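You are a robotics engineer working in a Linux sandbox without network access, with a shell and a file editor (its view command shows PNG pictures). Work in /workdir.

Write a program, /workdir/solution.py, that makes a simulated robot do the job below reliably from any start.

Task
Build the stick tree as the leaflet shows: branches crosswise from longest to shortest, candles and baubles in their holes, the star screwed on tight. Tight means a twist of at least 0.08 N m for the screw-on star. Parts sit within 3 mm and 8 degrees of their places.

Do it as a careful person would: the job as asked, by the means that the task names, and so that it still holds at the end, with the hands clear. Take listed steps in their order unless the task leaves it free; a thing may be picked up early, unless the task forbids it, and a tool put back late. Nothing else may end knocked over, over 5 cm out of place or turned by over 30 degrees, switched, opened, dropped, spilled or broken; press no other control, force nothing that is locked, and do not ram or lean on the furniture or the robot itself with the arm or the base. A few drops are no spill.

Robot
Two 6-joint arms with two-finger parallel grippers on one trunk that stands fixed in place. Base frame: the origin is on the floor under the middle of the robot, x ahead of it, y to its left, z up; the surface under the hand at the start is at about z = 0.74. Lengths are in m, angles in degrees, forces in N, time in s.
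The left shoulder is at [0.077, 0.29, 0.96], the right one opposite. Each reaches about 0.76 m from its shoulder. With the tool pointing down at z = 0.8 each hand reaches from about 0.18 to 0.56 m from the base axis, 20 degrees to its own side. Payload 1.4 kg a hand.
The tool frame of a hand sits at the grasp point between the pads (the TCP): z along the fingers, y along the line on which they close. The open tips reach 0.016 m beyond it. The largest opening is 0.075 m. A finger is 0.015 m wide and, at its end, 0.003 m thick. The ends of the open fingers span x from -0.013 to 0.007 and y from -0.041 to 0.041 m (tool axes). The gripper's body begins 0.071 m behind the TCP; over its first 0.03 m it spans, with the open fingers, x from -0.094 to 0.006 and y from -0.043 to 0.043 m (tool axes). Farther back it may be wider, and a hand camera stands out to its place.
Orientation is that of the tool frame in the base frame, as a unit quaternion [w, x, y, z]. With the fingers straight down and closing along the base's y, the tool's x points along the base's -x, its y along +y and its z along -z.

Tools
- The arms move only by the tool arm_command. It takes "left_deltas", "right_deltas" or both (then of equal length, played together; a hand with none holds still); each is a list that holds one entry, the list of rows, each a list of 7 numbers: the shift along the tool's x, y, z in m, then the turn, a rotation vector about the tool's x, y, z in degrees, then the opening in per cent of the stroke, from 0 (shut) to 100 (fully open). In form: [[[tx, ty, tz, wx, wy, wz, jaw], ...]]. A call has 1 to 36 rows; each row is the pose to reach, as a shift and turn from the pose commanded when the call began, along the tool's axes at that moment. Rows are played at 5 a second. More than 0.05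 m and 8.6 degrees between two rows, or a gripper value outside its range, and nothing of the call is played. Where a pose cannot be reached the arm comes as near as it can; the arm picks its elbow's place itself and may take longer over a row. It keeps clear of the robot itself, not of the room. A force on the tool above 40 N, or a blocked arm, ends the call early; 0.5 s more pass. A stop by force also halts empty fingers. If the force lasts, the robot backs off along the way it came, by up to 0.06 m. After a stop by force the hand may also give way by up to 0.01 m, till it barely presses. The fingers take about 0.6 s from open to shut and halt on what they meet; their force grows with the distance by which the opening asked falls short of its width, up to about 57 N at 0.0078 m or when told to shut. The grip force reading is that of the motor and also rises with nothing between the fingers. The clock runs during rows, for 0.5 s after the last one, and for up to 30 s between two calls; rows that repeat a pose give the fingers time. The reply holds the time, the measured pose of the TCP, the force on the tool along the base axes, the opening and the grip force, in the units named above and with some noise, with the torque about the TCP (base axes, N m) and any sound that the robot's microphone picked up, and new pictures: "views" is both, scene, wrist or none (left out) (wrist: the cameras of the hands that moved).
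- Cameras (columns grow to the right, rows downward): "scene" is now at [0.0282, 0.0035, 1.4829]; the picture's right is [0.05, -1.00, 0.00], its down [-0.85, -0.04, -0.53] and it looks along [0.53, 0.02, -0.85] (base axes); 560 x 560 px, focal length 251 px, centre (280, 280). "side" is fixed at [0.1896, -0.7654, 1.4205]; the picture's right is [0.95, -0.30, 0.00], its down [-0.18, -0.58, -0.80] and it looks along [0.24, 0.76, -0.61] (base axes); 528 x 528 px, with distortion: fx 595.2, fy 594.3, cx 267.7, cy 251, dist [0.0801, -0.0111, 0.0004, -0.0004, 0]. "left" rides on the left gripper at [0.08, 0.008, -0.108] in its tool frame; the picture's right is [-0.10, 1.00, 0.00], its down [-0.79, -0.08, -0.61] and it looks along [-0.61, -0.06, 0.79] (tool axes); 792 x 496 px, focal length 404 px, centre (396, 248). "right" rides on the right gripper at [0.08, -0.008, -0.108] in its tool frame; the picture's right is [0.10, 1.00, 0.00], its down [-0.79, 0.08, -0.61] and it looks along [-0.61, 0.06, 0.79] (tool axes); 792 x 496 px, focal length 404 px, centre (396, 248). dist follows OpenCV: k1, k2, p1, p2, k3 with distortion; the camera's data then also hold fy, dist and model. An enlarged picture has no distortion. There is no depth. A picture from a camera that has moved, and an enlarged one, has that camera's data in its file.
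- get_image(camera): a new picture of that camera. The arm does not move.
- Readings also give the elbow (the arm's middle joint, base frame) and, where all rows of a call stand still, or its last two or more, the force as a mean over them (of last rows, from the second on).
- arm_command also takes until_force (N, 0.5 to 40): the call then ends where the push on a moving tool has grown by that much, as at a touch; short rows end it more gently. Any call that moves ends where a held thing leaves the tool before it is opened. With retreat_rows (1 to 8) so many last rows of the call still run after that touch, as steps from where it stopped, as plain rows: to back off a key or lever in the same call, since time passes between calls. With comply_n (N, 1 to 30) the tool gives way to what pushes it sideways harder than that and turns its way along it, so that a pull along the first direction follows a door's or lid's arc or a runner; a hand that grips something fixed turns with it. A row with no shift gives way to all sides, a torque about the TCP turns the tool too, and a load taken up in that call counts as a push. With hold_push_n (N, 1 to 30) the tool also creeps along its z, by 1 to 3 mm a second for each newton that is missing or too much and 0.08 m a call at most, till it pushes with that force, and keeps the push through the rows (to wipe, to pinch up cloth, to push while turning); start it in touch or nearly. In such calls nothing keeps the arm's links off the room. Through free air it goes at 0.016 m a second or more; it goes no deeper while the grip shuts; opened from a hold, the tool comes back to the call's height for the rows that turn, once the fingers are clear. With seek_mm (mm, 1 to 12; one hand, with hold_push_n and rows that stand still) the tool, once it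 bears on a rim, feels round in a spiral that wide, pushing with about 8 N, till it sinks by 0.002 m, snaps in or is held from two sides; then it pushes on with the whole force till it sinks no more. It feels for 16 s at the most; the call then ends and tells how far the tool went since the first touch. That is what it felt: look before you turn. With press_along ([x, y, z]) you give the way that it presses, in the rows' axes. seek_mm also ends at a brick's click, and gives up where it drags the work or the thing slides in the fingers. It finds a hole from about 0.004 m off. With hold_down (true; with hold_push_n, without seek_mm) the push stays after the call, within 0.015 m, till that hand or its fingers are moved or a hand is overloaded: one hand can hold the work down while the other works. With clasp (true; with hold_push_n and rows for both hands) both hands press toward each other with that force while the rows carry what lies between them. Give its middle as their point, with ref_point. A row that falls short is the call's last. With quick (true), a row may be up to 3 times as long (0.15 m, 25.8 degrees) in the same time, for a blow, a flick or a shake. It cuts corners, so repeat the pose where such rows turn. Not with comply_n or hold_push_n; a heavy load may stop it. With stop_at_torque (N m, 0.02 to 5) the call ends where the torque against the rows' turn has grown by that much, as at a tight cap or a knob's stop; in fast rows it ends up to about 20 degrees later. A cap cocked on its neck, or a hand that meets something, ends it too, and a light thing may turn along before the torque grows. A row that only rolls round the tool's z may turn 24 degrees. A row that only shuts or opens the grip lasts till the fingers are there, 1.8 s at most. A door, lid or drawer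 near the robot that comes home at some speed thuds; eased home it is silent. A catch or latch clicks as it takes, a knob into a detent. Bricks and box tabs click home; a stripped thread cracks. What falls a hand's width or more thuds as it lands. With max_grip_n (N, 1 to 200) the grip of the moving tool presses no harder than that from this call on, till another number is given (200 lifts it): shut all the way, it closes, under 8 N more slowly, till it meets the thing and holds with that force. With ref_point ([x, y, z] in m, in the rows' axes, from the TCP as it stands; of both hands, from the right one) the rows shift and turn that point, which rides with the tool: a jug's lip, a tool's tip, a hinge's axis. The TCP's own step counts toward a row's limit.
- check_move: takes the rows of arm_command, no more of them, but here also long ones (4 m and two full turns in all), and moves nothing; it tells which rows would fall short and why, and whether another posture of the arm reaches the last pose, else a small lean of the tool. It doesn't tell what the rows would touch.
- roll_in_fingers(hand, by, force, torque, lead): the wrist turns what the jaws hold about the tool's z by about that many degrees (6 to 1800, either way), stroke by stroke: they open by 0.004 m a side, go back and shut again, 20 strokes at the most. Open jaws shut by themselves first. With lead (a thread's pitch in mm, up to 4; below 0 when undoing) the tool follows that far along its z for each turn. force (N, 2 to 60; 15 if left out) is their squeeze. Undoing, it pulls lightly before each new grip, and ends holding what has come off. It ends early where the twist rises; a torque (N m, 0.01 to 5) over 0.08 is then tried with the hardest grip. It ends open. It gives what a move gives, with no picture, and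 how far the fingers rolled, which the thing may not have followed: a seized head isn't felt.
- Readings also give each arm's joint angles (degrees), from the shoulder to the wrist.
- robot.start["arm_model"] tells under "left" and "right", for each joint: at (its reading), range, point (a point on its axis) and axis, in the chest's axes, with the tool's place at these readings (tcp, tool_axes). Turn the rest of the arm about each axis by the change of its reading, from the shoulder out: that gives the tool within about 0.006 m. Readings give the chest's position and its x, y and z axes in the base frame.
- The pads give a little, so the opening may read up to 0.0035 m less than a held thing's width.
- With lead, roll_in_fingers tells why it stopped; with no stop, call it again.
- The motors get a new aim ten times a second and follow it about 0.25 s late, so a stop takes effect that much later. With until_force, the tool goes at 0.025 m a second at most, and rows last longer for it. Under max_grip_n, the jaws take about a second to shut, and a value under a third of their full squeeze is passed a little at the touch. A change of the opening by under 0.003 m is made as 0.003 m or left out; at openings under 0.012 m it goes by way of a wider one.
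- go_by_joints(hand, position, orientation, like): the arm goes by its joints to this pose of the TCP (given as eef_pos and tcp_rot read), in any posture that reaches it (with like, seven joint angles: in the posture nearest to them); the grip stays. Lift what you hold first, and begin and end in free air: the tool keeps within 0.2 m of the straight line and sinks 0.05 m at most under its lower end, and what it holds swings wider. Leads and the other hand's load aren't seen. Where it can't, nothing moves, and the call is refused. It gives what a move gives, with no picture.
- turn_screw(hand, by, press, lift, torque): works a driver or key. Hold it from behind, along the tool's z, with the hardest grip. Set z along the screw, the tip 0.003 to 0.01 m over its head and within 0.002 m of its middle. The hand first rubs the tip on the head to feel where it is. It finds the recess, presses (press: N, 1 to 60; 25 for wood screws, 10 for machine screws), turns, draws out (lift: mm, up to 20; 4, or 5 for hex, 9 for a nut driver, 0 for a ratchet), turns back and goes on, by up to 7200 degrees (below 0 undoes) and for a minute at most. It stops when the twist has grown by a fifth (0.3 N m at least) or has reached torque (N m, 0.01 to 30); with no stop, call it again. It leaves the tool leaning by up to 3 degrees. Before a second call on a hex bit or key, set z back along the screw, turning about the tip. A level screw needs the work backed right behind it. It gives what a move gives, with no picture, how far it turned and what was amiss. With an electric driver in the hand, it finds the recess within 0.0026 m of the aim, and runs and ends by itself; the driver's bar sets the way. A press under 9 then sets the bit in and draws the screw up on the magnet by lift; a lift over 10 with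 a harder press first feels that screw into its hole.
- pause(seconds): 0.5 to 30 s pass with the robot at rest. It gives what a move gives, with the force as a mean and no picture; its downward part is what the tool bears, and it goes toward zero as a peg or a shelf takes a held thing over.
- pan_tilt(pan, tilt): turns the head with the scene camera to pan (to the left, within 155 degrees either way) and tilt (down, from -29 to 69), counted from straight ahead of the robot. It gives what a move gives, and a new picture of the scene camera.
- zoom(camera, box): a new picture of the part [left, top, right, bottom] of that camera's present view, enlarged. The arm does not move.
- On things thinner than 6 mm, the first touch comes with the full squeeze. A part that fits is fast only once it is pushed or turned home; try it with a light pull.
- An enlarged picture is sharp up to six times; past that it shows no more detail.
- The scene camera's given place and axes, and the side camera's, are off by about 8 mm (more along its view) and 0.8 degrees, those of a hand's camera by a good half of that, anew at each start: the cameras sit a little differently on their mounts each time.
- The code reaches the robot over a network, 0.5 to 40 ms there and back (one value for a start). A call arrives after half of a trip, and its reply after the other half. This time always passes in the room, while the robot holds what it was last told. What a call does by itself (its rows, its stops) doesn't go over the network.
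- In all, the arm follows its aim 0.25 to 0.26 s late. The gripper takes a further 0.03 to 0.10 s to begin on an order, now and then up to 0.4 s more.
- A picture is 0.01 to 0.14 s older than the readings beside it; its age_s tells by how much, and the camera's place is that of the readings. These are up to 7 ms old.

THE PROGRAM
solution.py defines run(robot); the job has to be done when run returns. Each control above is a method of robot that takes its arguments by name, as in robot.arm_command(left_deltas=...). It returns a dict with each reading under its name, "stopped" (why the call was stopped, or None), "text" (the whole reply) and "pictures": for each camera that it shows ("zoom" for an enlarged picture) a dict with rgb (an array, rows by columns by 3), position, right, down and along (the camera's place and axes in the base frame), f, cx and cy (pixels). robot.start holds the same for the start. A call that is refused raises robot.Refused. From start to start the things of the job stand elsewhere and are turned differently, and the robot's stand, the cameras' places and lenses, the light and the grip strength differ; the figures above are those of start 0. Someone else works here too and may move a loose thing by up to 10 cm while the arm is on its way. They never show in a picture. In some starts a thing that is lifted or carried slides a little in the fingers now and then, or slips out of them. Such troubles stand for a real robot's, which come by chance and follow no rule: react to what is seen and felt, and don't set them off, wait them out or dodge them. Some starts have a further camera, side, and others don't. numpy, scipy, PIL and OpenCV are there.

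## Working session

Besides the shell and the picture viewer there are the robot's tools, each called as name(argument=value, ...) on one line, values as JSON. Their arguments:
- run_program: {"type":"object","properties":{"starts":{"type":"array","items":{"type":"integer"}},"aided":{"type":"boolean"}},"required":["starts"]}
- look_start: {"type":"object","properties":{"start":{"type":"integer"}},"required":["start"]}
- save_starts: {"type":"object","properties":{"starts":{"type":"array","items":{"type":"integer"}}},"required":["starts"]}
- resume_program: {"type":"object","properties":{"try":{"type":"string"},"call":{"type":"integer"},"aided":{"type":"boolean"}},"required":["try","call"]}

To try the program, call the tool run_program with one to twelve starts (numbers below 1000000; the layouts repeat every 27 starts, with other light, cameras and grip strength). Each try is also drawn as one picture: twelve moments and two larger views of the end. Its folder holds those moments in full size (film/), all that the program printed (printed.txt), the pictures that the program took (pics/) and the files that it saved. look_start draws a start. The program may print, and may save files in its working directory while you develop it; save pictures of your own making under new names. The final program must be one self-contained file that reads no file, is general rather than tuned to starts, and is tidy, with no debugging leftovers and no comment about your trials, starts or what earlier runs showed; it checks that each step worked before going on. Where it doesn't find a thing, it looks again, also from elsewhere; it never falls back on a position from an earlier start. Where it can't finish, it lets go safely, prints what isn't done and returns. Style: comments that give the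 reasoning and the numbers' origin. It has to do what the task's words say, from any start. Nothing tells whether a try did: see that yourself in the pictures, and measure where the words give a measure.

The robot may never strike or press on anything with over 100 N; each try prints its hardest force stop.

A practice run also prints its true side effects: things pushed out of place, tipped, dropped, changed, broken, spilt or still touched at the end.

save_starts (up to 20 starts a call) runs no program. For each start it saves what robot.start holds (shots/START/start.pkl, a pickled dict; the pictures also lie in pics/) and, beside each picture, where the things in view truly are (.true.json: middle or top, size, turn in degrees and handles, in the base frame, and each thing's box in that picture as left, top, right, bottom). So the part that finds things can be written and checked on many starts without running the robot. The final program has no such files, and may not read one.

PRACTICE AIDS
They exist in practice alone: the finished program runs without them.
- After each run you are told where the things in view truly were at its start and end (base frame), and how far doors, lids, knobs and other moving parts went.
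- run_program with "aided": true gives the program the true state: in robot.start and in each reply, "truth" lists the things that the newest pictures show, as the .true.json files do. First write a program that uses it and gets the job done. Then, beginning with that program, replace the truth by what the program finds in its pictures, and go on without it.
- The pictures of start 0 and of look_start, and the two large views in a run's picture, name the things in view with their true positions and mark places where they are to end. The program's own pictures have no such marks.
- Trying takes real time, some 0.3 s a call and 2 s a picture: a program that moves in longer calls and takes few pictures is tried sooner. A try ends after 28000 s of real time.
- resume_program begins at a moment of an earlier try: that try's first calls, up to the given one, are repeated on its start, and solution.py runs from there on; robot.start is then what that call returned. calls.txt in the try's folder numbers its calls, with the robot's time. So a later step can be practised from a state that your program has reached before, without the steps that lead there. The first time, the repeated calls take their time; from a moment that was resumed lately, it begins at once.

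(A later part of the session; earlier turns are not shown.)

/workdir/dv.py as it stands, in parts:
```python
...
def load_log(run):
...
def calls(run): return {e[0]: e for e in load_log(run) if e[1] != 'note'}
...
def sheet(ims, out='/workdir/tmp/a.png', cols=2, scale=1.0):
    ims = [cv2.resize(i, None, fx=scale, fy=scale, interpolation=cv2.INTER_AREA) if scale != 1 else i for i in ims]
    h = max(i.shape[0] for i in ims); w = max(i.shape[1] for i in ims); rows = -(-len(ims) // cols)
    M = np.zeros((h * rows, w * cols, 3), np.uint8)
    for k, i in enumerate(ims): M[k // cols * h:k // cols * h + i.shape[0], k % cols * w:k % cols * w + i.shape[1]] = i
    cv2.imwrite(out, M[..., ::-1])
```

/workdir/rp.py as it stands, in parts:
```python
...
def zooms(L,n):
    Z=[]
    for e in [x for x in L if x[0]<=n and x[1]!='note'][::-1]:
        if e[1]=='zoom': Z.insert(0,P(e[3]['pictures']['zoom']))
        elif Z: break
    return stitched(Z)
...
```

```bash
cd /workdir; export OMP_NUM_THREADS=1; cat > t122.py <<'E'
from dv import *
L=load_log('031_start70')
seen={}
for e in L:
    t=e[3].get('truth') if e[1]!='note' else None
    for x in t or []:
        if 'bauble' in x['name']:
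            if not seen: print(x)
            k=[k for k in x if isinstance(x[k],list) and len(x[k])==3][0]
            p=np.array(x[k])
            if x['name'] not in seen or np.linalg.norm(seen[x['name']]-p)>0.012:
                print(e[0],x['name'],p); seen[x['name']]=p
E
python t122.py
```

```text
{'name': 'wooden bauble', 'centre': [0.361, 0.14, 0.764], 'size': [0.019, 0.019, 0.031], 'yaw': 105.0, 'tilt': 0, 'foot_top_z': [0.749, 0.78]}
0 wooden bauble [0.361 0.14  0.764]
0 wooden bauble [ 0.556 -0.262  0.766]
0 wooden bauble [0.537 0.17  0.764]
1 wooden bauble [0.361 0.14  0.764]
1 wooden bauble [ 0.556 -0.262  0.766]
1 wooden bauble [0.537 0.17  0.764]
2 wooden bauble [0.361 0.14  0.764]
2 wooden bauble [ 0.556 -0.262  0.766]
2 wooden bauble [0.537 0.17  0.764]
3 wooden bauble [0.361 0.14  0.764]
3 wooden bauble [ 0.556 -0.262  0.766]
3 wooden bauble [0.537 0.17  0.764]
4 wooden bauble [0.361 0.14  0.764]
4 wooden bauble [ 0.556 -0.262  0.766]
4 wooden bauble [0.537 0.17  0.764]
5 wooden bauble [0.361 0.14  0.764]
5 wooden bauble [ 0.556 -0.262  0.766]
5 wooden bauble [0.537 0.17  0.764]
6 wooden bauble [0.361 0.14  0.764]
6 wooden bauble [ 0.556 -0.262  0.766]
6 wooden bauble [0.537 0.17  0.764]
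7 wooden bauble [0.361 0.14  0.764]
7 wooden bauble [ 0.556 -0.262  0.766]
7 wooden bauble [0.537 0.17  0.764]
8 wooden bauble [0.361 0.14  0.764]
8 wooden bauble [ 0.556 -0.262  0.766]
8 wooden bauble [0.537 0.17  0.764]
9 wooden bauble [0.361 0.14  0.764]
9 wooden bauble [ 0.556 -0.262  0.766]
9 wooden bauble [0.537 0.17  0.764]
10 wooden bauble [0.361 0.14  0.764]
10 wooden bauble [ 0.556 -0.262  0.766]
10 wooden bauble [0.537 0.17  0.764]
11 wooden bauble [0.361 0.14  0.764]
11 wooden bauble [ 0.556 -0.262  0.766]
11 wooden bauble [0.537 0.17  0.764]
12 wooden bauble [0.361 0.14  0.764]
12 wooden bauble [ 0.556 -0.262  0.766]
12 wooden bauble [0.537 0.17  0.764]
13 wooden bauble [0.361 0.14  0.764]
13 wooden bauble [ 0.556 -0.262  0.766]
13 wooden bauble [0.537 0.17  0.764]
14 wooden bauble [0.361 0.14  0.764]
14 wooden bauble [ 0.556 -0.262  0.766]
14 wooden bauble [0.537 0.17  0.764]
15 wooden bauble [0.361 0.14  0.764]
15 wooden bauble [ 0.556 -0.262  0.766]
15 wooden bauble [0.537 0.17  0.764]
16 wooden bauble [0.361 0.14  0.764]
16 wooden bauble [ 0.556 -0.262  0.766]
16 wooden bauble [0.537 0.17  0.764]
17 wooden bauble [0.361 0.14  0.764]
17 wooden bauble [ 0.556 -0.262  0.766]
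17 wooden bauble [0.537 0.17  0.764]
18 wooden bauble [0.361 0.14  0.764]
18 wooden bauble [ 0.556 -0.262  0.766]
18 wooden bauble [0.537 0.17  0.764]
19 wooden bauble [0.361 0.14  0.764]
19 wooden bauble [ 0.556 -0.262  0.766]
19 wooden bauble [0.537 0.17  0.764]
20 wooden bauble [0.361 0.14  0.764]
20 wooden bauble [ 0.556 -0.262  0.766]
20 wooden bauble [0.537 0.17  0.764]
21 wooden bauble [0.361 0.14  0.764]
21 wooden bauble [ 0.556 -0.262  0.766]
21 wooden bauble [0.537 0.17  0.764]
22 wooden bauble [0.361 0.14  0.764]
22 wooden bauble [ 0.556 -0.262  0.766]
22 wooden bauble [0.537 0.17  0.764]
23 wooden bauble [0.361 0.14  0.764]
23 wooden bauble [ 0.556 -0.262  0.766]
23 wooden bauble [0.537 0.17  0.764]
24 wooden bauble [0.361 0.14  0.764]
24 wooden bauble [ 0.556 -0.262  0.766]
24 wooden bauble [0.537 0.17  0.764]
25 wooden bauble [0.361 0.14  0.764]
25 wooden bauble [ 0.556 -0.262  0.766]
25 wooden bauble [0.537 0.17  0.764]
26 wooden bauble [0.361 0.14  0.764]
26 wooden bauble [ 0.556 -0.262  0.766]
26 wooden bauble [0.537 0.17  0.764]
27 wooden bauble [0.361 0.14  0.764]
27 wooden bauble [ 0.556 -0.262  0.766]
27 wooden bauble [0.537 0.17  0.764]
28 wooden bauble [0.361 0.14  0.764]
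28 wooden bauble [ 0.556 -0.262  0.766]
28 wooden bauble [0.537 0.17  0.764]
29 wooden bauble [0.361 0.14  0.764]
29 wooden bauble [ 0.556 -0.262  0.766]
29 wooden bauble [0.537 0.17  0.764]
30 wooden bauble [0.361 0.14  0.764]
30 wooden bauble [ 0.556 -0.262  0.766]
30 wooden bauble [0.537 0.17  0.764]
31 wooden bauble [0.361 0.14  0.764]
31 wooden bauble [ 0.556 -0.262  0.766]
31 wooden bauble [0.537 0.17  0.764]
32 wooden bauble [0.361 0.14  0.764]
32 wooden bauble [ 0.556 -0.262  0.766]
32 wooden bauble [0.537 0.17  0.764]
33 wooden bauble [0.361 0.14  0.764]
33 wooden bauble [ 0.556 -0.262  0.766]
33 wooden bauble [0.537 0.17  0.764]
34 wooden bauble [0.361 0.14  0.764]
34 wooden bauble [ 0.556 -0.262  0.766]
34 wooden bauble [0.537 0.17  0.764]
35 wooden bauble [0.361 0.14  0.764]
35 wooden bauble [ 0.556 -0.262  0.766]
35 wooden bauble [0.537 0.17  0.764]
36 wooden bauble [0.361 0.14  0.764]
36 wooden bauble [ 0.556 -0.262  0.766]
36 wooden bauble [0.537 0.17  0.764]
37 wooden bauble [0.361 0.14  0.764]
37 wooden bauble [ 0.556 -0.262  0.766]
37 wooden bauble [0.537 0.17  0.764]
38 wooden bauble [0.361 0.14  0.764]
38 wooden bauble [ 0.556 -0.262  0.766]
38 wooden bauble [0.537 0.17  0.764]
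39 wooden bauble [0.361 0.14  0.764]
39 wooden bauble [ 0.556 -0.262  0.766]
39 wooden bauble [0.537 0.17  0.764]
40 wooden bauble [0.361 0.14  0.764]
40 wooden bauble [ 0.556 -0.262  0.766]
40 wooden bauble [0.537 0.17  0.764]
41 wooden bauble [0.361 0.14  0.764]
41 wooden bauble [ 0.556 -0.262  0.766]
41 wooden bauble [0.537 0.17  0.764]
42 wooden bauble [0.361 0.14  0.764]
42 wooden bauble [ 0.556 -0.262  0.766]
42 wooden bauble [0.537 0.17  0.764]
43 wooden bauble [0.361 0.14  0.764]
43 wooden bauble [ 0.556 -0.262  0.766]
43 wooden bauble [0.537 0.17  0.764]
44 wooden bauble [0.361 0.14  0.764]
44 wooden bauble [ 0.556 -0.262  0.766]
44 wooden bauble [0.537 0.17  0.764]
45 wooden bauble [0.361 0.14  0.764]
45 wooden bauble [ 0.556 -0.262  0.766]
45 wooden bauble [0.537 0.17  0.764]
46 wooden bauble [0.361 0.14  0.764]
46 wooden bauble [ 0.556 -0.262  0.766]
46 wooden bauble [0.537 0.17  0.764]
47 wooden bauble [0.361 0.14  0.764]
47 wooden bauble [ 0.556 -0.262  0.766]
47 wooden bauble [0.537 0.17  0.764]
48 wooden bauble [0.361 0.14  0.764]
48 wooden bauble [ 0.556 -0.262  0.766]
48 wooden bauble [0.537 0.17  0.764]
49 wooden bauble [0.361 0.14  0.764]
49 wooden bauble [ 0.556 -0.262  0.766]
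49 wooden bauble [0.537 0.17  0.764]
50 wooden bauble [0.361 0.14  0.764]
50 wooden bauble [ 0.556 -0.262  0.766]
50 wooden bauble [0.537 0.17  0.764]
51 wooden bauble [0.361 0.14  0.764]
51 wooden bauble [ 0.556 -0.262  0.766]
51 wooden bauble [0.537 0.17  0.764]
52 wooden bauble [0.361 0.14  0.764]
52 wooden bauble [ 0.556 -0.262  0.766]
52 wooden bauble [0.537 0.17  0.764]
53 wooden bauble [0.361 0.14  0.764]
53 wooden bauble [ 0.556 -0.262  0.766]
53 wooden bauble [0.537 0.17  0.764]
54 wooden bauble [0.361 0.14  0.764]
54 wooden bauble [ 0.556 -0.262  0.766]
54 wooden bauble [0.537 0.17  0.764]
55 wooden bauble [0.361 0.14  0.764]
55 wooden bauble [ 0.556 -0.262  0.766]
55 wooden bauble [0.537 0.17  0.764]
56 wooden bauble [0.361 0.14  0.764]
56 wooden bauble [ 0.556 -0.262  0.766]
56 wooden bauble [0.537 0.17  0.764]
57 wooden bauble [0.361 0.14  0.764]
57 wooden bauble [ 0.556 -0.262  0.766]
57 wooden bauble [0.537 0.17  0.764]
58 wooden bauble [0.361 0.14  0.764]
58 wooden bauble [ 0.556 -0.262  0.766]
58 wooden bauble [0.537 0.17  0.764]
59 wooden bauble [0.361 0.14  0.764]
59 wooden bauble [ 0.556 -0.262  0.766]
59 wooden bauble [0.537 0.17  0.764]
60 wooden bauble [0.361 0.14  0.764]
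60 wooden bauble [ 0.556 -0.262  0.766]
60 wooden bauble [0.537 0.17  0.764]
61 wooden bauble [0.361 0.14  0.764]
61 wooden bauble [ 0.556 -0.262  0.766]
61 wooden bauble [0.537 0.17  0.764]
62 wooden bauble [0.361 0.14  0.764]
62 wooden bauble [ 0.556 -0.262  0.766]
62 wooden bauble [0.537 0.17  0.764]
63 wooden bauble [0.361 0.14  0.764]
63 wooden bauble [ 0.556 -0.262  0.766]
63 wooden bauble [0.537 0.17  0.764]
64 wooden bauble [0.361 0.14  0.764]
64 wooden bauble [ 0.556 -0.262  0.766]
64 wooden bauble [0.537 0.17  0.764]
65 wooden bauble [0.361 0.14  0.764]
65 wooden bauble [ 0.556 -0.262  0.766]
65 wooden bauble [0.537 0.17  0.764]
66 wooden bauble [0.361 0.14  0.764]
66 wooden bauble [ 0.556 -0.262  0.766]
66 wooden bauble [0.537 0.17  0.764]
67 wooden bauble [0.361 0.14  0.764]
67 wooden bauble [ 0.556 -0.262  0.766]
67 wooden bauble [0.537 0.17  0.764]
68 wooden bauble [0.361 0.14  0.764]
68 wooden bauble [ 0.556 -0.262  0.766]
68 wooden bauble [0.537 0.17  0.764]
69 wooden bauble [0.361 0.14  0.764]
69 wooden bauble [ 0.556 -0.262  0.766]
69 wooden bauble [0.537 0.17  0.764]
70 wooden bauble [0.361 0.14  0.764]
70 wooden bauble [ 0.556 -0.262  0.766]
70 wooden bauble [0.537 0.17  0.764]
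71 wooden bauble [0.361 0.14  0.764]
71 wooden bauble [ 0.556 -0.262  0.766]
71 wooden bauble [0.537 0.17  0.764]
72 wooden bauble [0.361 0.14  0.764]
72 wooden bauble [ 0.556 -0.262  0.766]
72 wooden bauble [0.537 0.17  0.764]
73 wooden bauble [0.361 0.14  0.764]
73 wooden bauble [ 0.556 -0.262  0.766]
73 wooden bauble [0.537 0.17  0.764]
74 wooden bauble [0.361 0.14  0.764]
74 wooden bauble [ 0.556 -0.262  0.766]
74 wooden bauble [0.537 0.17  0.764]
75 wooden bauble [0.361 0.14  0.764]
75 wooden bauble [ 0.556 -0.262  0.766]
75 wooden bauble [0.537 0.17  0.764]
76 wooden bauble [0.361 0.14  0.764]
76 wooden bauble [ 0.556 -0.262  0.766]
76 wooden bauble [0.537 0.17  0.764]
77 wooden bauble [0.361 0.14  0.764]
77 wooden bauble [ 0.556 -0.262  0.766]
77 wooden bauble [0.537 0.17  0.764]
78 wooden bauble [0.361 0.14  0.764]
78 wooden bauble [ 0.556 -0.262  0.766]
78 wooden bauble [0.537 0.17  0.764]
79 wooden bauble [0.361 0.14  0.764]
79 wooden bauble [ 0.556 -0.262  0.766]
79 wooden bauble [0.537 0.17  0.764]
80 wooden bauble [0.361 0.14  0.764]
80 wooden bauble [ 0.556 -0.262  0.766]
80 wooden bauble [0.537 0.17  0.764]
81 wooden bauble [0.361 0.14  0.764]
81 wooden bauble [ 0.556 -0.262  0.766]
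81 wooden bauble [0.537 0.17  0.764]
82 wooden bauble [0.361 0.14  0.764]
82 wooden bauble [ 0.556 -0.262  0.766]
82 wooden bauble [0.537 0.17  0.764]
83 wooden bauble [0.361 0.14  0.764]
83 wooden bauble [ 0.556 -0.262  0.766]
83 wooden bauble [0.537 0.17  0.764]
84 wooden bauble [0.361 0.14  0.764]
84 wooden bauble [ 0.556 -0.262  0.766]
84 wooden bauble [0.537 0.17  0.764]
85 wooden bauble [0.361 0.14  0.764]
85 wooden bauble [ 0.556 -0.262  0.766]
85 wooden bauble [0.537 0.17  0.764]
86 wooden bauble [0.361 0.14  0.764]
86 wooden bauble [ 0.556 -0.262  0.766]
86 wooden bauble [0.537 0.17  0.764]
87 wooden bauble [0.361 0.14  0.764]
87 wooden bauble [ 0.556 -0.262  0.766]
87 wooden bauble [0.537 0.17  0.764]
88 wooden bauble [0.361 0.14  0.764]
88 wooden bauble [ 0.556 -0.262  0.766]
88 wooden bauble [0.537 0.17  0.764]
89 wooden bauble [0.361 0.14  0.764]
89 wooden bauble [ 0.556 -0.262  0.766]
89 wooden bauble [0.537 0.17  0.764]
90 wooden bauble [0.361 0.14  0.764]
90 wooden bauble [ 0.556 -0.262  0.766]
90 wooden bauble [0.537 0.17  0.764]
91 wooden bauble [0.361 0.14  0.764]
91 wooden bauble [ 0.556 -0.262  0.766]
91 wooden bauble [0.537 0.17  0.764]
92 wooden bauble [0.361 0.14  0.764]
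92 wooden bauble [ 0.556 -0.262  0.766]
92 wooden bauble [0.537 0.17  0.764]
93 wooden bauble [0.361 0.14  0.764]
93 wooden bauble [ 0.556 -0.262  0.766]
93 wooden bauble [0.537 0.17  0.764]
94 wooden bauble [0.361 0.14  0.764]
94 wooden bauble [ 0.556 -0.262  0.766]
94 wooden bauble [0.537 0.17  0.764]
95 wooden bauble [0.361 0.14  0.764]
95 wooden bauble [ 0.556 -0.262  0.766]
95 wooden bauble [0.537 0.17  0.764]
96 wooden bauble [0.361 0.14  0.764]
96 wooden bauble [ 0.556 -0.262  0.766]
96 wooden bauble [0.537 0.17  0.764]
97 wooden bauble [0.361 0.14  0.764]
97 wooden bauble [ 0.556 -0.262  0.766]
97 wooden bauble [0.537 0.17  0.764]
98 wooden bauble [0.361 0.14  0.764]
98 wooden bauble [ 0.556 -0.262  0.766]
98 wooden bauble [0.537 0.17  0.764]
99 wooden bauble [0.361 0.14  0.764]
99 wooden bauble [ 0.556 -0.262  0.766]
99 wooden bauble [0.537 0.17  0.764]
100 wooden bauble [0.361 0.14  0.764]
100 wooden bauble [ 0.556 -0.262  0.766]
100 wooden bauble [0.537 0.17  0.764]
101 wooden bauble [0.361 0.14  0.764]
101 wooden bauble [ 0.556 -0.262  0.766]
101 wooden bauble [0.537 0.17  0.764]
102 wooden bauble [0.361 0.14  0.764]
102 wooden bauble [ 0.556 -0.262  0.766]
102 wooden bauble [0.537 0.17  0.764]
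103 wooden bauble [0.361 0.14  0.764]
103 wooden bauble [ 0.556 -0.262  0.766]
103 wooden bauble [0.537 0.17  0.764]
104 wooden bauble [0.361 0.14  0.764]
104 wooden bauble [ 0.556 -0.262  0.766]
104 wooden bauble [0.537 0.17  0.764]
105 wooden bauble [0.361 0.14  0.764]
105 wooden bauble [ 0.556 -0.262  0.766]
105 wooden bauble [0.537 0.17  0.764]
106 wooden bauble [0.361 0.14  0.764]
106 wooden bauble [ 0.556 -0.262  0.766]
106 wooden bauble [0.537 0.17  0.764]
107 wooden bauble [0.361 0.14  0.764]
107 wooden bauble [ 0.556 -0.262  0.766]
107 wooden bauble [0.537 0.17  0.764]
108 wooden bauble [0.361 0.14  0.764]
108 wooden bauble [ 0.556 -0.262  0.766]
108 wooden bauble [0.537 0.17  0.764]
109 wooden bauble [0.361 0.14  0.764]
109 wooden bauble [ 0.556 -0.262  0.766]
109 wooden bauble [0.537 0.17  0.764]
110 wooden bauble [0.361 0.14  0.764]
110 wooden bauble [ 0.556 -0.262  0.766]
110 wooden bauble [0.537 0.17  0.764]
111 wooden bauble [0.361 0.14  0.764]
111 wooden bauble [ 0.556 -0.262  0.766]
111 wooden bauble [0.537 0.17  0.764]
112 wooden bauble [0.361 0.14  0.764]
112 wooden bauble [ 0.556 -0.262  0.766]
112 wooden bauble [0.537 0.17  0.764]
113 wooden bauble [0.361 0.14  0.764]
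113 wooden bauble [ 0.556 -0.262  0.766]
113 wooden bauble [0.537 0.17  0.764]
114 wooden bauble [0.361 0.14  0.764]
114 wooden bauble [ 0.556 -0.262  0.766]
114 wooden bauble [0.537 0.17  0.764]
115 wooden bauble [0.361 0.14  0.764]
115 wooden bauble [ 0.556 -0.262  0.766]
115 wooden bauble [0.537 0.17  0.764]
116 wooden bauble [0.361 0.14  0.764]
116 wooden bauble [ 0.556 -0.262  0.766]
116 wooden bauble [0.537 0.17  0.764]
117 wooden bauble [0.361 0.14  0.764]
117 wooden bauble [ 0.556 -0.262  0.766]
117 wooden bauble [0.537 0.17  0.764]
118 wooden bauble [0.361 0.14  0.764]
118 wooden bauble [ 0.556 -0.262  0.766]
118 wooden bauble [0.537 0.17  0.764]
119 wooden bauble [0.361 0.14  0.764]
119 wooden bauble [ 0.556 -0.262  0.766]
119 wooden bauble [0.537 0.17  0.764]
120 wooden bauble [0.361 0.14  0.764]
120 wooden bauble [ 0.556 -0.262  0.766]
120 wooden bauble [0.537 0.17  0.764]
121 wooden bauble [0.361 0.14  0.764]
121 wooden bauble [ 0.556 -0.262  0.766]
121 wooden bauble [0.537 0.17  0.764]
122 wooden bauble [0.361 0.14  0.764]
122 wooden bauble [ 0.556 -0.262  0.766]
122 wooden bauble [0.537 0.17  0.764]
123 wooden bauble [0.361 0.14  0.764]
123 wooden bauble [ 0.556 -0.262  0.766]
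123 wooden bauble [0.537 0.17  0.764]
124 wooden bauble [0.361 0.14  0.764]
124 wooden bauble [ 0.556 -0.262  0.766]
124 wooden bauble [0.537 0.17  0.764]
125 wooden bauble [0.361 0.14  0.764]
125 wooden bauble [ 0.556 -0.262  0.766]
125 wooden bauble [0.537 0.17  0.764]
126 wooden bauble [0.361 0.14  0.764]
126 wooden bauble [ 0.556 -0.262  0.766]
126 wooden bauble [0.537 0.17  0.764]
127 wooden bauble [0.361 0.14  0.764]
127 wooden bauble [ 0.556 -0.262  0.766]
127 wooden bauble [0.537 0.17  0.764]
128 wooden bauble [0.361 0.14  0.764]
128 wooden bauble [ 0.556 -0.262  0.766]
128 wooden bauble [0.537 0.17  0.764]
129 wooden bauble [0.361 0.14  0.764]
129 wooden bauble [ 0.556 -0.262  0.766]
129 wooden bauble [0.537 0.17  0.764]
< truncated lines 392-3235 >
1078 wooden bauble [0.396 0.051 0.931]
1078 wooden bauble [0.5   0.047 0.931]
1078 wooden bauble [0.451 0.113 0.911]
1079 wooden bauble [0.396 0.051 0.931]
1079 wooden bauble [0.5   0.047 0.931]
1079 wooden bauble [0.451 0.113 0.911]
1080 wooden bauble [0.396 0.051 0.931]
1080 wooden bauble [0.5   0.047 0.931]
1080 wooden bauble [0.451 0.113 0.911]
1081 wooden bauble [0.396 0.051 0.931]
1081 wooden bauble [0.5   0.047 0.931]
1081 wooden bauble [0.451 0.113 0.911]
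1082 wooden bauble [0.396 0.051 0.931]
1082 wooden bauble [0.5   0.047 0.931]
1082 wooden bauble [0.451 0.113 0.911]
1083 wooden bauble [0.396 0.051 0.931]
1083 wooden bauble [0.5   0.047 0.931]
1083 wooden bauble [0.451 0.113 0.911]
1084 wooden bauble [0.396 0.051 0.931]
1084 wooden bauble [0.5   0.047 0.931]
1084 wooden bauble [0.451 0.113 0.911]
1085 wooden bauble [0.396 0.051 0.931]
1085 wooden bauble [0.5   0.047 0.931]
1085 wooden bauble [0.451 0.113 0.911]
1086 wooden bauble [0.396 0.051 0.931]
1086 wooden bauble [0.5   0.047 0.931]
1086 wooden bauble [0.451 0.113 0.911]
1087 wooden bauble [0.396 0.051 0.931]
1087 wooden bauble [0.5   0.047 0.931]
1087 wooden bauble [0.451 0.113 0.911]
1088 wooden bauble [0.396 0.051 0.931]
1088 wooden bauble [0.5   0.047 0.931]
1088 wooden bauble [0.451 0.113 0.911]
1089 wooden bauble [0.396 0.051 0.931]
1089 wooden bauble [0.5   0.047 0.931]
1089 wooden bauble [0.451 0.113 0.911]
1090 wooden bauble [0.396 0.051 0.931]
1090 wooden bauble [0.5   0.047 0.931]
1090 wooden bauble [0.451 0.113 0.911]
1091 wooden bauble [0.396 0.051 0.931]
1091 wooden bauble [0.5   0.047 0.931]
1091 wooden bauble [0.451 0.113 0.911]
1092 wooden bauble [0.396 0.051 0.931]
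1092 wooden bauble [0.5   0.047 0.931]
1092 wooden bauble [0.451 0.113 0.911]
1093 wooden bauble [0.396 0.051 0.931]
1093 wooden bauble [0.5   0.047 0.931]
1093 wooden bauble [0.451 0.113 0.911]
1094 wooden bauble [0.396 0.051 0.931]
1094 wooden bauble [0.5   0.047 0.931]
1094 wooden bauble [0.451 0.113 0.911]
1095 wooden bauble [0.396 0.051 0.931]
1095 wooden bauble [0.5   0.047 0.931]
1095 wooden bauble [0.451 0.113 0.911]
1096 wooden bauble [0.396 0.051 0.931]
1096 wooden bauble [0.5   0.047 0.931]
1096 wooden bauble [0.451 0.113 0.911]
1097 wooden bauble [0.396 0.051 0.931]
1097 wooden bauble [0.5   0.047 0.931]
1097 wooden bauble [0.451 0.113 0.911]
1098 wooden bauble [0.396 0.051 0.931]
1098 wooden bauble [0.5   0.047 0.931]
1098 wooden bauble [0.451 0.113 0.911]
1099 wooden bauble [0.396 0.051 0.931]
1099 wooden bauble [0.5   0.047 0.931]
1099 wooden bauble [0.451 0.113 0.911]
1100 wooden bauble [0.396 0.051 0.931]
1100 wooden bauble [0.5   0.047 0.931]
1100 wooden bauble [0.451 0.113 0.911]
1101 wooden bauble [0.396 0.051 0.931]
1101 wooden bauble [0.5   0.047 0.931]
1101 wooden bauble [0.451 0.113 0.911]
1102 wooden bauble [0.396 0.051 0.931]
1102 wooden bauble [0.5   0.047 0.931]
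1102 wooden bauble [0.451 0.113 0.911]
1103 wooden bauble [0.396 0.051 0.931]
1103 wooden bauble [0.5   0.047 0.931]
1103 wooden bauble [0.451 0.113 0.911]
1104 wooden bauble [0.396 0.051 0.931]
1104 wooden bauble [0.5   0.047 0.931]
1104 wooden bauble [0.451 0.113 0.911]
1105 wooden bauble [0.396 0.051 0.931]
1105 wooden bauble [0.5   0.047 0.931]
1105 wooden bauble [0.451 0.113 0.911]
1106 wooden bauble [0.396 0.051 0.931]
1106 wooden bauble [0.5   0.047 0.931]
1106 wooden bauble [0.451 0.113 0.911]
1107 wooden bauble [0.396 0.051 0.931]
1107 wooden bauble [0.5   0.047 0.931]
1107 wooden bauble [0.451 0.113 0.911]
1108 wooden bauble [0.396 0.051 0.931]
1108 wooden bauble [0.5   0.047 0.931]
1108 wooden bauble [0.451 0.113 0.911]
1109 wooden bauble [0.396 0.051 0.931]
1109 wooden bauble [0.5   0.047 0.931]
1109 wooden bauble [0.451 0.113 0.911]
1110 wooden bauble [0.396 0.051 0.931]
1110 wooden bauble [0.5   0.047 0.931]
1110 wooden bauble [0.451 0.113 0.911]
1111 wooden bauble [0.396 0.051 0.931]
1111 wooden bauble [0.5   0.047 0.931]
1111 wooden bauble [0.451 0.113 0.911]
1112 wooden bauble [0.396 0.051 0.931]
1112 wooden bauble [0.5   0.047 0.931]
1112 wooden bauble [0.451 0.113 0.911]
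1113 wooden bauble [0.396 0.051 0.931]
1113 wooden bauble [0.5   0.047 0.931]
1113 wooden bauble [0.451 0.113 0.911]
1114 wooden bauble [0.396 0.051 0.931]
1114 wooden bauble [0.5   0.047 0.931]
1114 wooden bauble [0.451 0.113 0.911]
1115 wooden bauble [0.396 0.051 0.931]
1115 wooden bauble [0.5   0.047 0.931]
1115 wooden bauble [0.451 0.113 0.911]
1116 wooden bauble [0.396 0.051 0.931]
1116 wooden bauble [0.5   0.047 0.931]
1116 wooden bauble [0.451 0.113 0.911]
1117 wooden bauble [0.396 0.051 0.931]
1117 wooden bauble [0.5   0.047 0.931]
1117 wooden bauble [0.451 0.113 0.911]
1118 wooden bauble [0.396 0.051 0.931]
1118 wooden bauble [0.5   0.047 0.931]
1118 wooden bauble [0.451 0.113 0.911]
1119 wooden bauble [0.396 0.051 0.931]
1119 wooden bauble [0.5   0.047 0.931]
1119 wooden bauble [0.451 0.113 0.911]
1120 wooden bauble [0.396 0.051 0.931]
1120 wooden bauble [0.5   0.047 0.931]
1120 wooden bauble [0.451 0.113 0.911]
1121 wooden bauble [0.396 0.051 0.931]
1121 wooden bauble [0.5   0.047 0.931]
1121 wooden bauble [0.451 0.113 0.911]
1122 wooden bauble [0.396 0.051 0.931]
1122 wooden bauble [0.5   0.047 0.931]
1122 wooden bauble [0.451 0.113 0.911]
1123 wooden bauble [0.396 0.051 0.931]
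1123 wooden bauble [0.5   0.047 0.931]
1123 wooden bauble [0.451 0.113 0.911]
1124 wooden bauble [0.396 0.051 0.931]
1124 wooden bauble [0.5   0.047 0.931]
1124 wooden bauble [0.451 0.113 0.911]
1125 wooden bauble [0.396 0.051 0.931]
1125 wooden bauble [0.5   0.047 0.931]
1125 wooden bauble [0.451 0.113 0.911]
1126 wooden bauble [0.396 0.051 0.931]
1126 wooden bauble [0.5   0.047 0.931]
1126 wooden bauble [0.451 0.113 0.911]
1127 wooden bauble [0.396 0.051 0.931]
1127 wooden bauble [0.5   0.047 0.931]
1127 wooden bauble [0.451 0.113 0.911]
1128 wooden bauble [0.396 0.051 0.931]
1128 wooden bauble [0.5   0.047 0.931]
1128 wooden bauble [0.451 0.113 0.911]
1129 wooden bauble [0.396 0.051 0.931]
1129 wooden bauble [0.5   0.047 0.931]
1129 wooden bauble [0.451 0.113 0.911]
1130 wooden bauble [0.396 0.051 0.931]
1130 wooden bauble [0.5   0.047 0.931]
1130 wooden bauble [0.451 0.113 0.911]
1131 wooden bauble [0.396 0.051 0.931]
1131 wooden bauble [0.5   0.047 0.931]
1131 wooden bauble [0.451 0.113 0.911]
1132 wooden bauble [0.396 0.051 0.931]
1132 wooden bauble [0.5   0.047 0.931]
1132 wooden bauble [0.451 0.113 0.911]
1133 wooden bauble [0.396 0.051 0.931]
1133 wooden bauble [0.5   0.047 0.931]
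1133 wooden bauble [0.451 0.113 0.911]
1134 wooden bauble [0.396 0.051 0.931]
1134 wooden bauble [0.5   0.047 0.931]
1134 wooden bauble [0.451 0.113 0.911]
1135 wooden bauble [0.396 0.051 0.931]
1135 wooden bauble [0.5   0.047 0.931]
1135 wooden bauble [0.451 0.113 0.911]
1136 wooden bauble [0.396 0.051 0.931]
1136 wooden bauble [0.5   0.047 0.931]
1136 wooden bauble [0.451 0.113 0.911]
1137 wooden bauble [0.396 0.051 0.931]
1137 wooden bauble [0.5   0.047 0.931]
1137 wooden bauble [0.451 0.113 0.911]
1138 wooden bauble [0.396 0.051 0.931]
1138 wooden bauble [0.5   0.047 0.931]
1138 wooden bauble [0.451 0.113 0.911]
1139 wooden bauble [0.396 0.051 0.931]
1139 wooden bauble [0.5   0.047 0.931]
1139 wooden bauble [0.451 0.113 0.911]
1140 wooden bauble [0.396 0.051 0.931]
1140 wooden bauble [0.5   0.047 0.931]
1140 wooden bauble [0.451 0.113 0.911]
1141 wooden bauble [0.396 0.051 0.931]
1141 wooden bauble [0.5   0.047 0.931]
1141 wooden bauble [0.451 0.113 0.911]
1142 wooden bauble [0.396 0.051 0.931]
1142 wooden bauble [0.5   0.047 0.931]
1142 wooden bauble [0.451 0.113 0.911]
1143 wooden bauble [0.396 0.051 0.931]
1143 wooden bauble [0.5   0.047 0.931]
1143 wooden bauble [0.451 0.113 0.911]
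1144 wooden bauble [0.396 0.051 0.931]
1144 wooden bauble [0.5   0.047 0.931]
1144 wooden bauble [0.451 0.113 0.911]
1145 wooden bauble [0.396 0.051 0.931]
1145 wooden bauble [0.5   0.047 0.931]
1145 wooden bauble [0.451 0.113 0.911]
1146 wooden bauble [0.396 0.051 0.931]
1146 wooden bauble [0.5   0.047 0.931]
1146 wooden bauble [0.451 0.113 0.911]
1147 wooden bauble [0.396 0.051 0.931]
1147 wooden bauble [0.5   0.047 0.931]
1147 wooden bauble [0.451 0.113 0.911]
1148 wooden bauble [0.396 0.051 0.931]
1148 wooden bauble [0.5   0.047 0.931]
1148 wooden bauble [0.451 0.113 0.911]
1149 wooden bauble [0.396 0.051 0.931]
1149 wooden bauble [0.5   0.047 0.931]
1149 wooden bauble [0.451 0.113 0.911]
1150 wooden bauble [0.396 0.051 0.931]
1150 wooden bauble [0.5   0.047 0.931]
1150 wooden bauble [0.451 0.113 0.911]
1151 wooden bauble [0.396 0.051 0.931]
1151 wooden bauble [0.5   0.047 0.931]
1151 wooden bauble [0.451 0.113 0.911]
1152 wooden bauble [0.396 0.051 0.931]
1152 wooden bauble [0.5   0.047 0.931]
1152 wooden bauble [0.451 0.113 0.911]
1153 wooden bauble [0.396 0.051 0.931]
1153 wooden bauble [0.5   0.047 0.931]
1153 wooden bauble [0.451 0.113 0.911]
1154 wooden bauble [0.396 0.051 0.931]
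1154 wooden bauble [0.5   0.047 0.931]
1154 wooden bauble [0.451 0.113 0.911]
1155 wooden bauble [0.396 0.051 0.931]
1155 wooden bauble [0.5   0.047 0.931]
1155 wooden bauble [0.451 0.113 0.911]
1156 wooden bauble [0.396 0.051 0.931]
1156 wooden bauble [0.5   0.047 0.931]
1156 wooden bauble [0.451 0.113 0.911]
1157 wooden bauble [0.396 0.051 0.931]
1157 wooden bauble [0.5   0.047 0.931]
1157 wooden bauble [0.451 0.113 0.911]
1158 wooden bauble [0.396 0.051 0.931]
1158 wooden bauble [0.5   0.047 0.931]
1158 wooden bauble [0.451 0.113 0.911]
1159 wooden bauble [0.396 0.051 0.931]
1159 wooden bauble [0.5   0.047 0.931]
1159 wooden bauble [0.451 0.113 0.911]
1160 wooden bauble [0.396 0.051 0.931]
1160 wooden bauble [0.5   0.047 0.931]
1160 wooden bauble [0.451 0.113 0.911]
1161 wooden bauble [0.396 0.051 0.931]
1161 wooden bauble [0.5   0.047 0.931]
1161 wooden bauble [0.451 0.113 0.911]
1162 wooden bauble [0.396 0.051 0.931]
1162 wooden bauble [0.5   0.047 0.931]
1162 wooden bauble [0.451 0.113 0.911]
1163 wooden bauble [0.396 0.051 0.931]
1163 wooden bauble [0.5   0.047 0.931]
1163 wooden bauble [0.451 0.113 0.911]
1164 wooden bauble [0.396 0.051 0.931]
1164 wooden bauble [0.5   0.047 0.931]
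1164 wooden bauble [0.451 0.113 0.911]
1165 wooden bauble [0.396 0.051 0.931]
1165 wooden bauble [0.5   0.047 0.931]
1165 wooden bauble [0.451 0.113 0.911]
1166 wooden bauble [0.396 0.051 0.931]
1166 wooden bauble [0.5   0.047 0.931]
1166 wooden bauble [0.451 0.113 0.911]
1167 wooden bauble [0.396 0.051 0.931]
1167 wooden bauble [0.5   0.047 0.931]
1167 wooden bauble [0.451 0.113 0.911]
1168 wooden bauble [0.396 0.051 0.931]
1168 wooden bauble [0.5   0.047 0.931]
1168 wooden bauble [0.451 0.113 0.911]
1169 wooden bauble [0.396 0.051 0.931]
1169 wooden bauble [0.5   0.047 0.931]
1169 wooden bauble [0.451 0.113 0.911]
1170 wooden bauble [0.396 0.051 0.931]
1170 wooden bauble [0.5   0.047 0.931]
1170 wooden bauble [0.451 0.113 0.911]
1171 wooden bauble [0.396 0.051 0.931]
1171 wooden bauble [0.5   0.047 0.931]
1171 wooden bauble [0.451 0.113 0.911]
1172 wooden bauble [0.396 0.051 0.931]
1172 wooden bauble [0.5   0.047 0.931]
1172 wooden bauble [0.451 0.113 0.911]
1173 wooden bauble [0.396 0.051 0.931]
1173 wooden bauble [0.5   0.047 0.931]
1173 wooden bauble [0.451 0.113 0.911]
1174 wooden bauble [0.396 0.051 0.931]
1174 wooden bauble [0.5   0.047 0.931]
1174 wooden bauble [0.451 0.113 0.911]
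1175 wooden bauble [0.396 0.051 0.931]
1175 wooden bauble [0.5   0.047 0.931]
1175 wooden bauble [0.451 0.113 0.911]
1176 wooden bauble [0.396 0.051 0.931]
1176 wooden bauble [0.5   0.047 0.931]
1176 wooden bauble [0.451 0.113 0.911]
1177 wooden bauble [0.396 0.051 0.931]
1177 wooden bauble [0.5   0.047 0.931]
1177 wooden bauble [0.451 0.113 0.911]
1178 wooden bauble [0.396 0.051 0.931]
1178 wooden bauble [0.5   0.047 0.931]
1178 wooden bauble [0.451 0.113 0.911]
1179 wooden bauble [0.396 0.051 0.931]
1179 wooden bauble [0.5   0.047 0.931]
1179 wooden bauble [0.451 0.113 0.911]
1180 wooden bauble [0.396 0.051 0.931]
1180 wooden bauble [0.5   0.047 0.931]
1180 wooden bauble [0.451 0.113 0.911]
1181 wooden bauble [0.396 0.051 0.931]
1181 wooden bauble [0.5   0.047 0.931]
1181 wooden bauble [0.451 0.113 0.911]
1182 wooden bauble [0.396 0.051 0.931]
1182 wooden bauble [0.5   0.047 0.931]
1182 wooden bauble [0.451 0.113 0.911]
1183 wooden bauble [0.396 0.051 0.931]
1183 wooden bauble [0.5   0.047 0.931]
1183 wooden bauble [0.451 0.113 0.911]
1184 wooden bauble [0.396 0.051 0.931]
1184 wooden bauble [0.5   0.047 0.931]
1184 wooden bauble [0.451 0.113 0.911]
1185 wooden bauble [0.396 0.051 0.931]
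1185 wooden bauble [0.5   0.047 0.931]
1185 wooden bauble [0.451 0.113 0.911]
1186 wooden bauble [0.396 0.051 0.931]
1186 wooden bauble [0.5   0.047 0.931]
1186 wooden bauble [0.451 0.113 0.911]
1187 wooden bauble [0.396 0.051 0.931]
1187 wooden bauble [0.5   0.047 0.931]
1187 wooden bauble [0.451 0.113 0.911]
1188 wooden bauble [0.396 0.051 0.931]
1188 wooden bauble [0.5   0.047 0.931]
1188 wooden bauble [0.451 0.113 0.911]
1189 wooden bauble [0.396 0.051 0.931]
1189 wooden bauble [0.5   0.047 0.931]
1189 wooden bauble [0.451 0.113 0.911]
1190 wooden bauble [0.396 0.051 0.931]
1190 wooden bauble [0.5   0.047 0.931]
1190 wooden bauble [0.451 0.113 0.911]
1191 wooden bauble [0.396 0.051 0.931]
1191 wooden bauble [0.5   0.047 0.931]
1191 wooden bauble [0.451 0.113 0.911]
1192 wooden bauble [0.396 0.051 0.931]
1192 wooden bauble [0.5   0.047 0.931]
1192 wooden bauble [0.451 0.113 0.911]
1193 wooden bauble [0.396 0.051 0.931]
1193 wooden bauble [0.5   0.047 0.931]
1193 wooden bauble [0.451 0.113 0.911]
1194 wooden bauble [0.396 0.051 0.931]
1194 wooden bauble [0.5   0.047 0.931]
1194 wooden bauble [0.451 0.113 0.911]
1195 wooden bauble [0.396 0.051 0.931]
1195 wooden bauble [0.5   0.047 0.931]
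1195 wooden bauble [0.451 0.113 0.911]
1196 wooden bauble [0.396 0.051 0.931]
1196 wooden bauble [0.5   0.047 0.931]
1196 wooden bauble [0.451 0.113 0.911]
1197 wooden bauble [0.396 0.051 0.931]
1197 wooden bauble [0.5   0.047 0.931]
1197 wooden bauble [0.451 0.113 0.911]
1198 wooden bauble [0.396 0.051 0.931]
1198 wooden bauble [0.5   0.047 0.931]
1198 wooden bauble [0.451 0.113 0.911]
1199 wooden bauble [0.396 0.051 0.931]
1199 wooden bauble [0.5   0.047 0.931]
1199 wooden bauble [0.451 0.113 0.911]
1200 wooden bauble [0.396 0.051 0.931]
1200 wooden bauble [0.5   0.047 0.931]
1200 wooden bauble [0.451 0.113 0.911]
1201 wooden bauble [0.396 0.051 0.931]
1201 wooden bauble [0.5   0.047 0.931]
1201 wooden bauble [0.451 0.113 0.911]
1202 wooden bauble [0.396 0.051 0.931]
1202 wooden bauble [0.5   0.047 0.931]
1202 wooden bauble [0.451 0.113 0.911]
1203 wooden bauble [0.396 0.051 0.931]
1203 wooden bauble [0.5   0.047 0.931]
1203 wooden bauble [0.451 0.113 0.911]
1204 wooden bauble [0.396 0.051 0.931]
1204 wooden bauble [0.5   0.047 0.931]
1204 wooden bauble [0.451 0.113 0.911]
1205 wooden bauble [0.396 0.051 0.931]
1205 wooden bauble [0.5   0.047 0.931]
1205 wooden bauble [0.451 0.113 0.911]
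```

View /workdir/runs/031_start70/film/11_2164s.png

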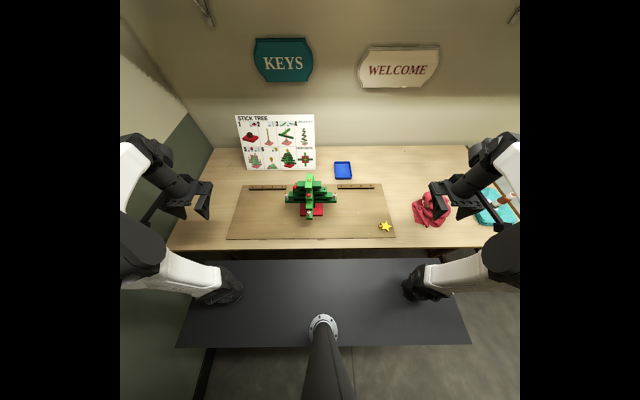

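```bash
cd /workdir; export OMP_NUM_THREADS=1; python lc.py 031_start70 0.585,-0.275,0.755 0.07 250 6 r50-790 ; python -c "
from PIL import Image; print(Image.open('tmp/a.png').size)"; grep -E "fetch|shift" runs/031_start70/dev.txt | cut -c1-50 | tr '\n' ';'
```

```text
(1500, 5250)
[54] shift star right [0.626 0.024 0.748] [ 0.321 ;[74] fetch rod 0 left cost 3.9 play 0.008 0.008 ho;[101] fetch branch 1 1 left cost 5.4 play 0.004 0.;[132] fetch branch 2 2 right cost 4.7 play 0.004 0;[162] fetch branch 3 3 left cost 4.5 play 0.004 0.;[196] fetch branch 4 4 left cost 4.5 play 0.008 0.;[225] fetch branch 5 5 left cost 3.9 play 0.008 0.;[254] fetch branch 6 6 right cost 3.9 play 0.004 0;[282] fetch branch 7 7 left cost 6.0 play 0.002 0.;[310] fetch branch 8 8 left cost 3.9 play 0.008 0.;[338] fetch candle 9 left cost 6.7 play 0.008 0.00;[383] fetch candle 10 left cost 2.8 play 0.008 0.0;[416] fetch candle 11 left cost 4.7 play 0.008 0.0;[446] fetch candle 12 right cost 3.0 play 0.008 0.;[501] fetch bauble 14 left cost 2.1 play 0.008 0.0;[531] fetch bauble 13 left cost 10.1 play 0.008 0.;[775] fetch bauble 13 right cost 9.3 play 0.004 0.;[817] fetch bauble 16 right cost 2.5 play 0.008 0.;
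```

```bash
cd /workdir; export OMP_NUM_THREADS=1; python lc.py 031_start70 0.585,-0.275,0.755 0.07 200 7 r54-100 r440-460 r766-784; python -c "
from PIL import Image; print(Image.open('tmp/a.png').size)"
```

```text
(1400, 400)
```

View /workdir/tmp/a.png

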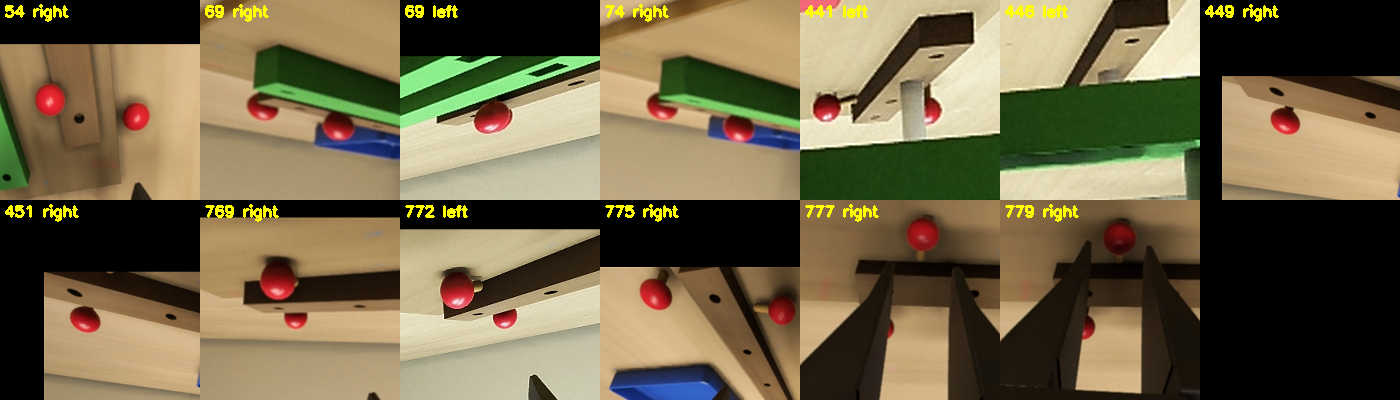

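```bash
cd /workdir; export OMP_NUM_THREADS=1; cat rp.py | cut -c1-220; cat > t123.py <<'E'
from rp import *
L=load_log('031_start70')
ns=[e[0] for e in L if e[1]=='zoom' and 820<e[0]<830]
p=zooms(L,ns[-1]); 
im=p['rgb'] if isinstance(p,dict) else p
C=calls('031_start70')
h=[e for n,e in C.items() if 818<=n<=820 and e[3].get('pictures')]
im2=h[-1][3]['pictures']['right']['rgb']
print(im.shape)
im=cv2.resize(im,None,fx=1400/im.shape[1],fy=1400/im.shape[1],interpolation=cv2.INTER_AREA)
sheet([im,cv2.resize(im2,None,fx=.7,fy=.7)],cols=1)
E
python t123.py
```

```text
"""replay helpers: a fake robot that answers picture calls from a log"""
from dv import *
import types
load_src('head','kin','shapes','fit','parts','body','survey','eye','arm','rig','plan','scout','handle','job','devlog',g=globals())
DEV.out=sys.stdout
def P(p): return dict(p,rgb=p['rgb'])
def zooms(L,n):
    Z=[]
    for e in [x for x in L if x[0]<=n and x[1]!='note'][::-1]:
        if e[1]=='zoom': Z.insert(0,P(e[3]['pictures']['zoom']))
        elif Z: break
    return stitched(Z)
def state(run,tag):
    return DEV.load(Job,None,sorted(glob.glob('/workdir/runs/%s*/state_%s_*.pkl'%(run,tag)))[0])
(560, 1232, 3)
```

View /workdir/tmp/a.png

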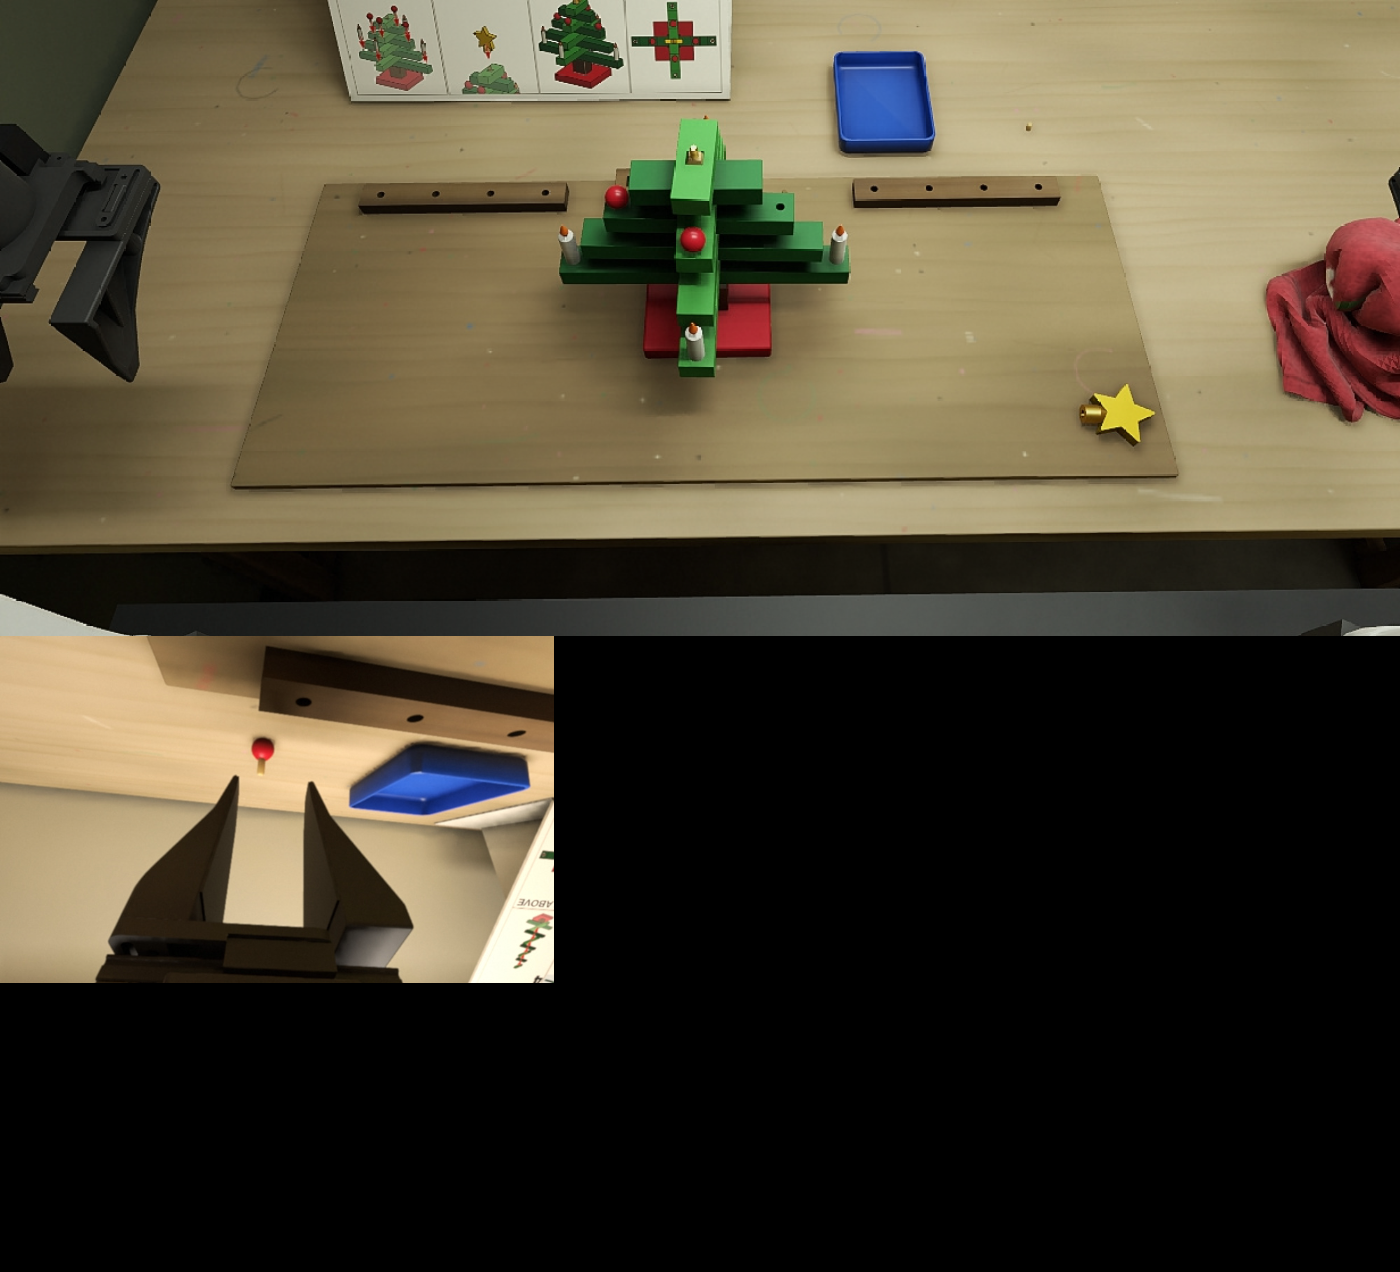

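```bash
cd /workdir; export OMP_NUM_THREADS=1; cat > t123.py <<'E'
from rp import *
L=load_log('031_start70')
ends=[a[0] for a,b in zip([e for e in L if e[1]!='note'],[e for e in L if e[1]!='note'][1:]) if a[1]=='zoom' and b[1]!='zoom' and a[0]>620]
ims=[]
for n in ends:
    p=zooms(L,n); im=p['rgb']
    if im.shape[1]<1000: continue
    c=cv2.resize(im[80:190,850:960],None,fx=2,fy=2,interpolation=cv2.INTER_CUBIC); cv2.putText(c,str(n),(4,16),0,.5,(255,255,0),2); ims.append(c)
C=calls('031_start70')
im2=C[820][3]['pictures']['right']['rgb'] if C[820][3].get('pictures') else C[819][3]['pictures']['right']['rgb']
ims.append(cv2.resize(im2[135:208,338:411],(220,220),interpolation=cv2.INTER_CUBIC))
sheet(ims,cols=6)
E
python t123.py; tail -c 600 runs/031_start70/printed.txt
```

```text
FAILED the bauble is not to be seen 16
```

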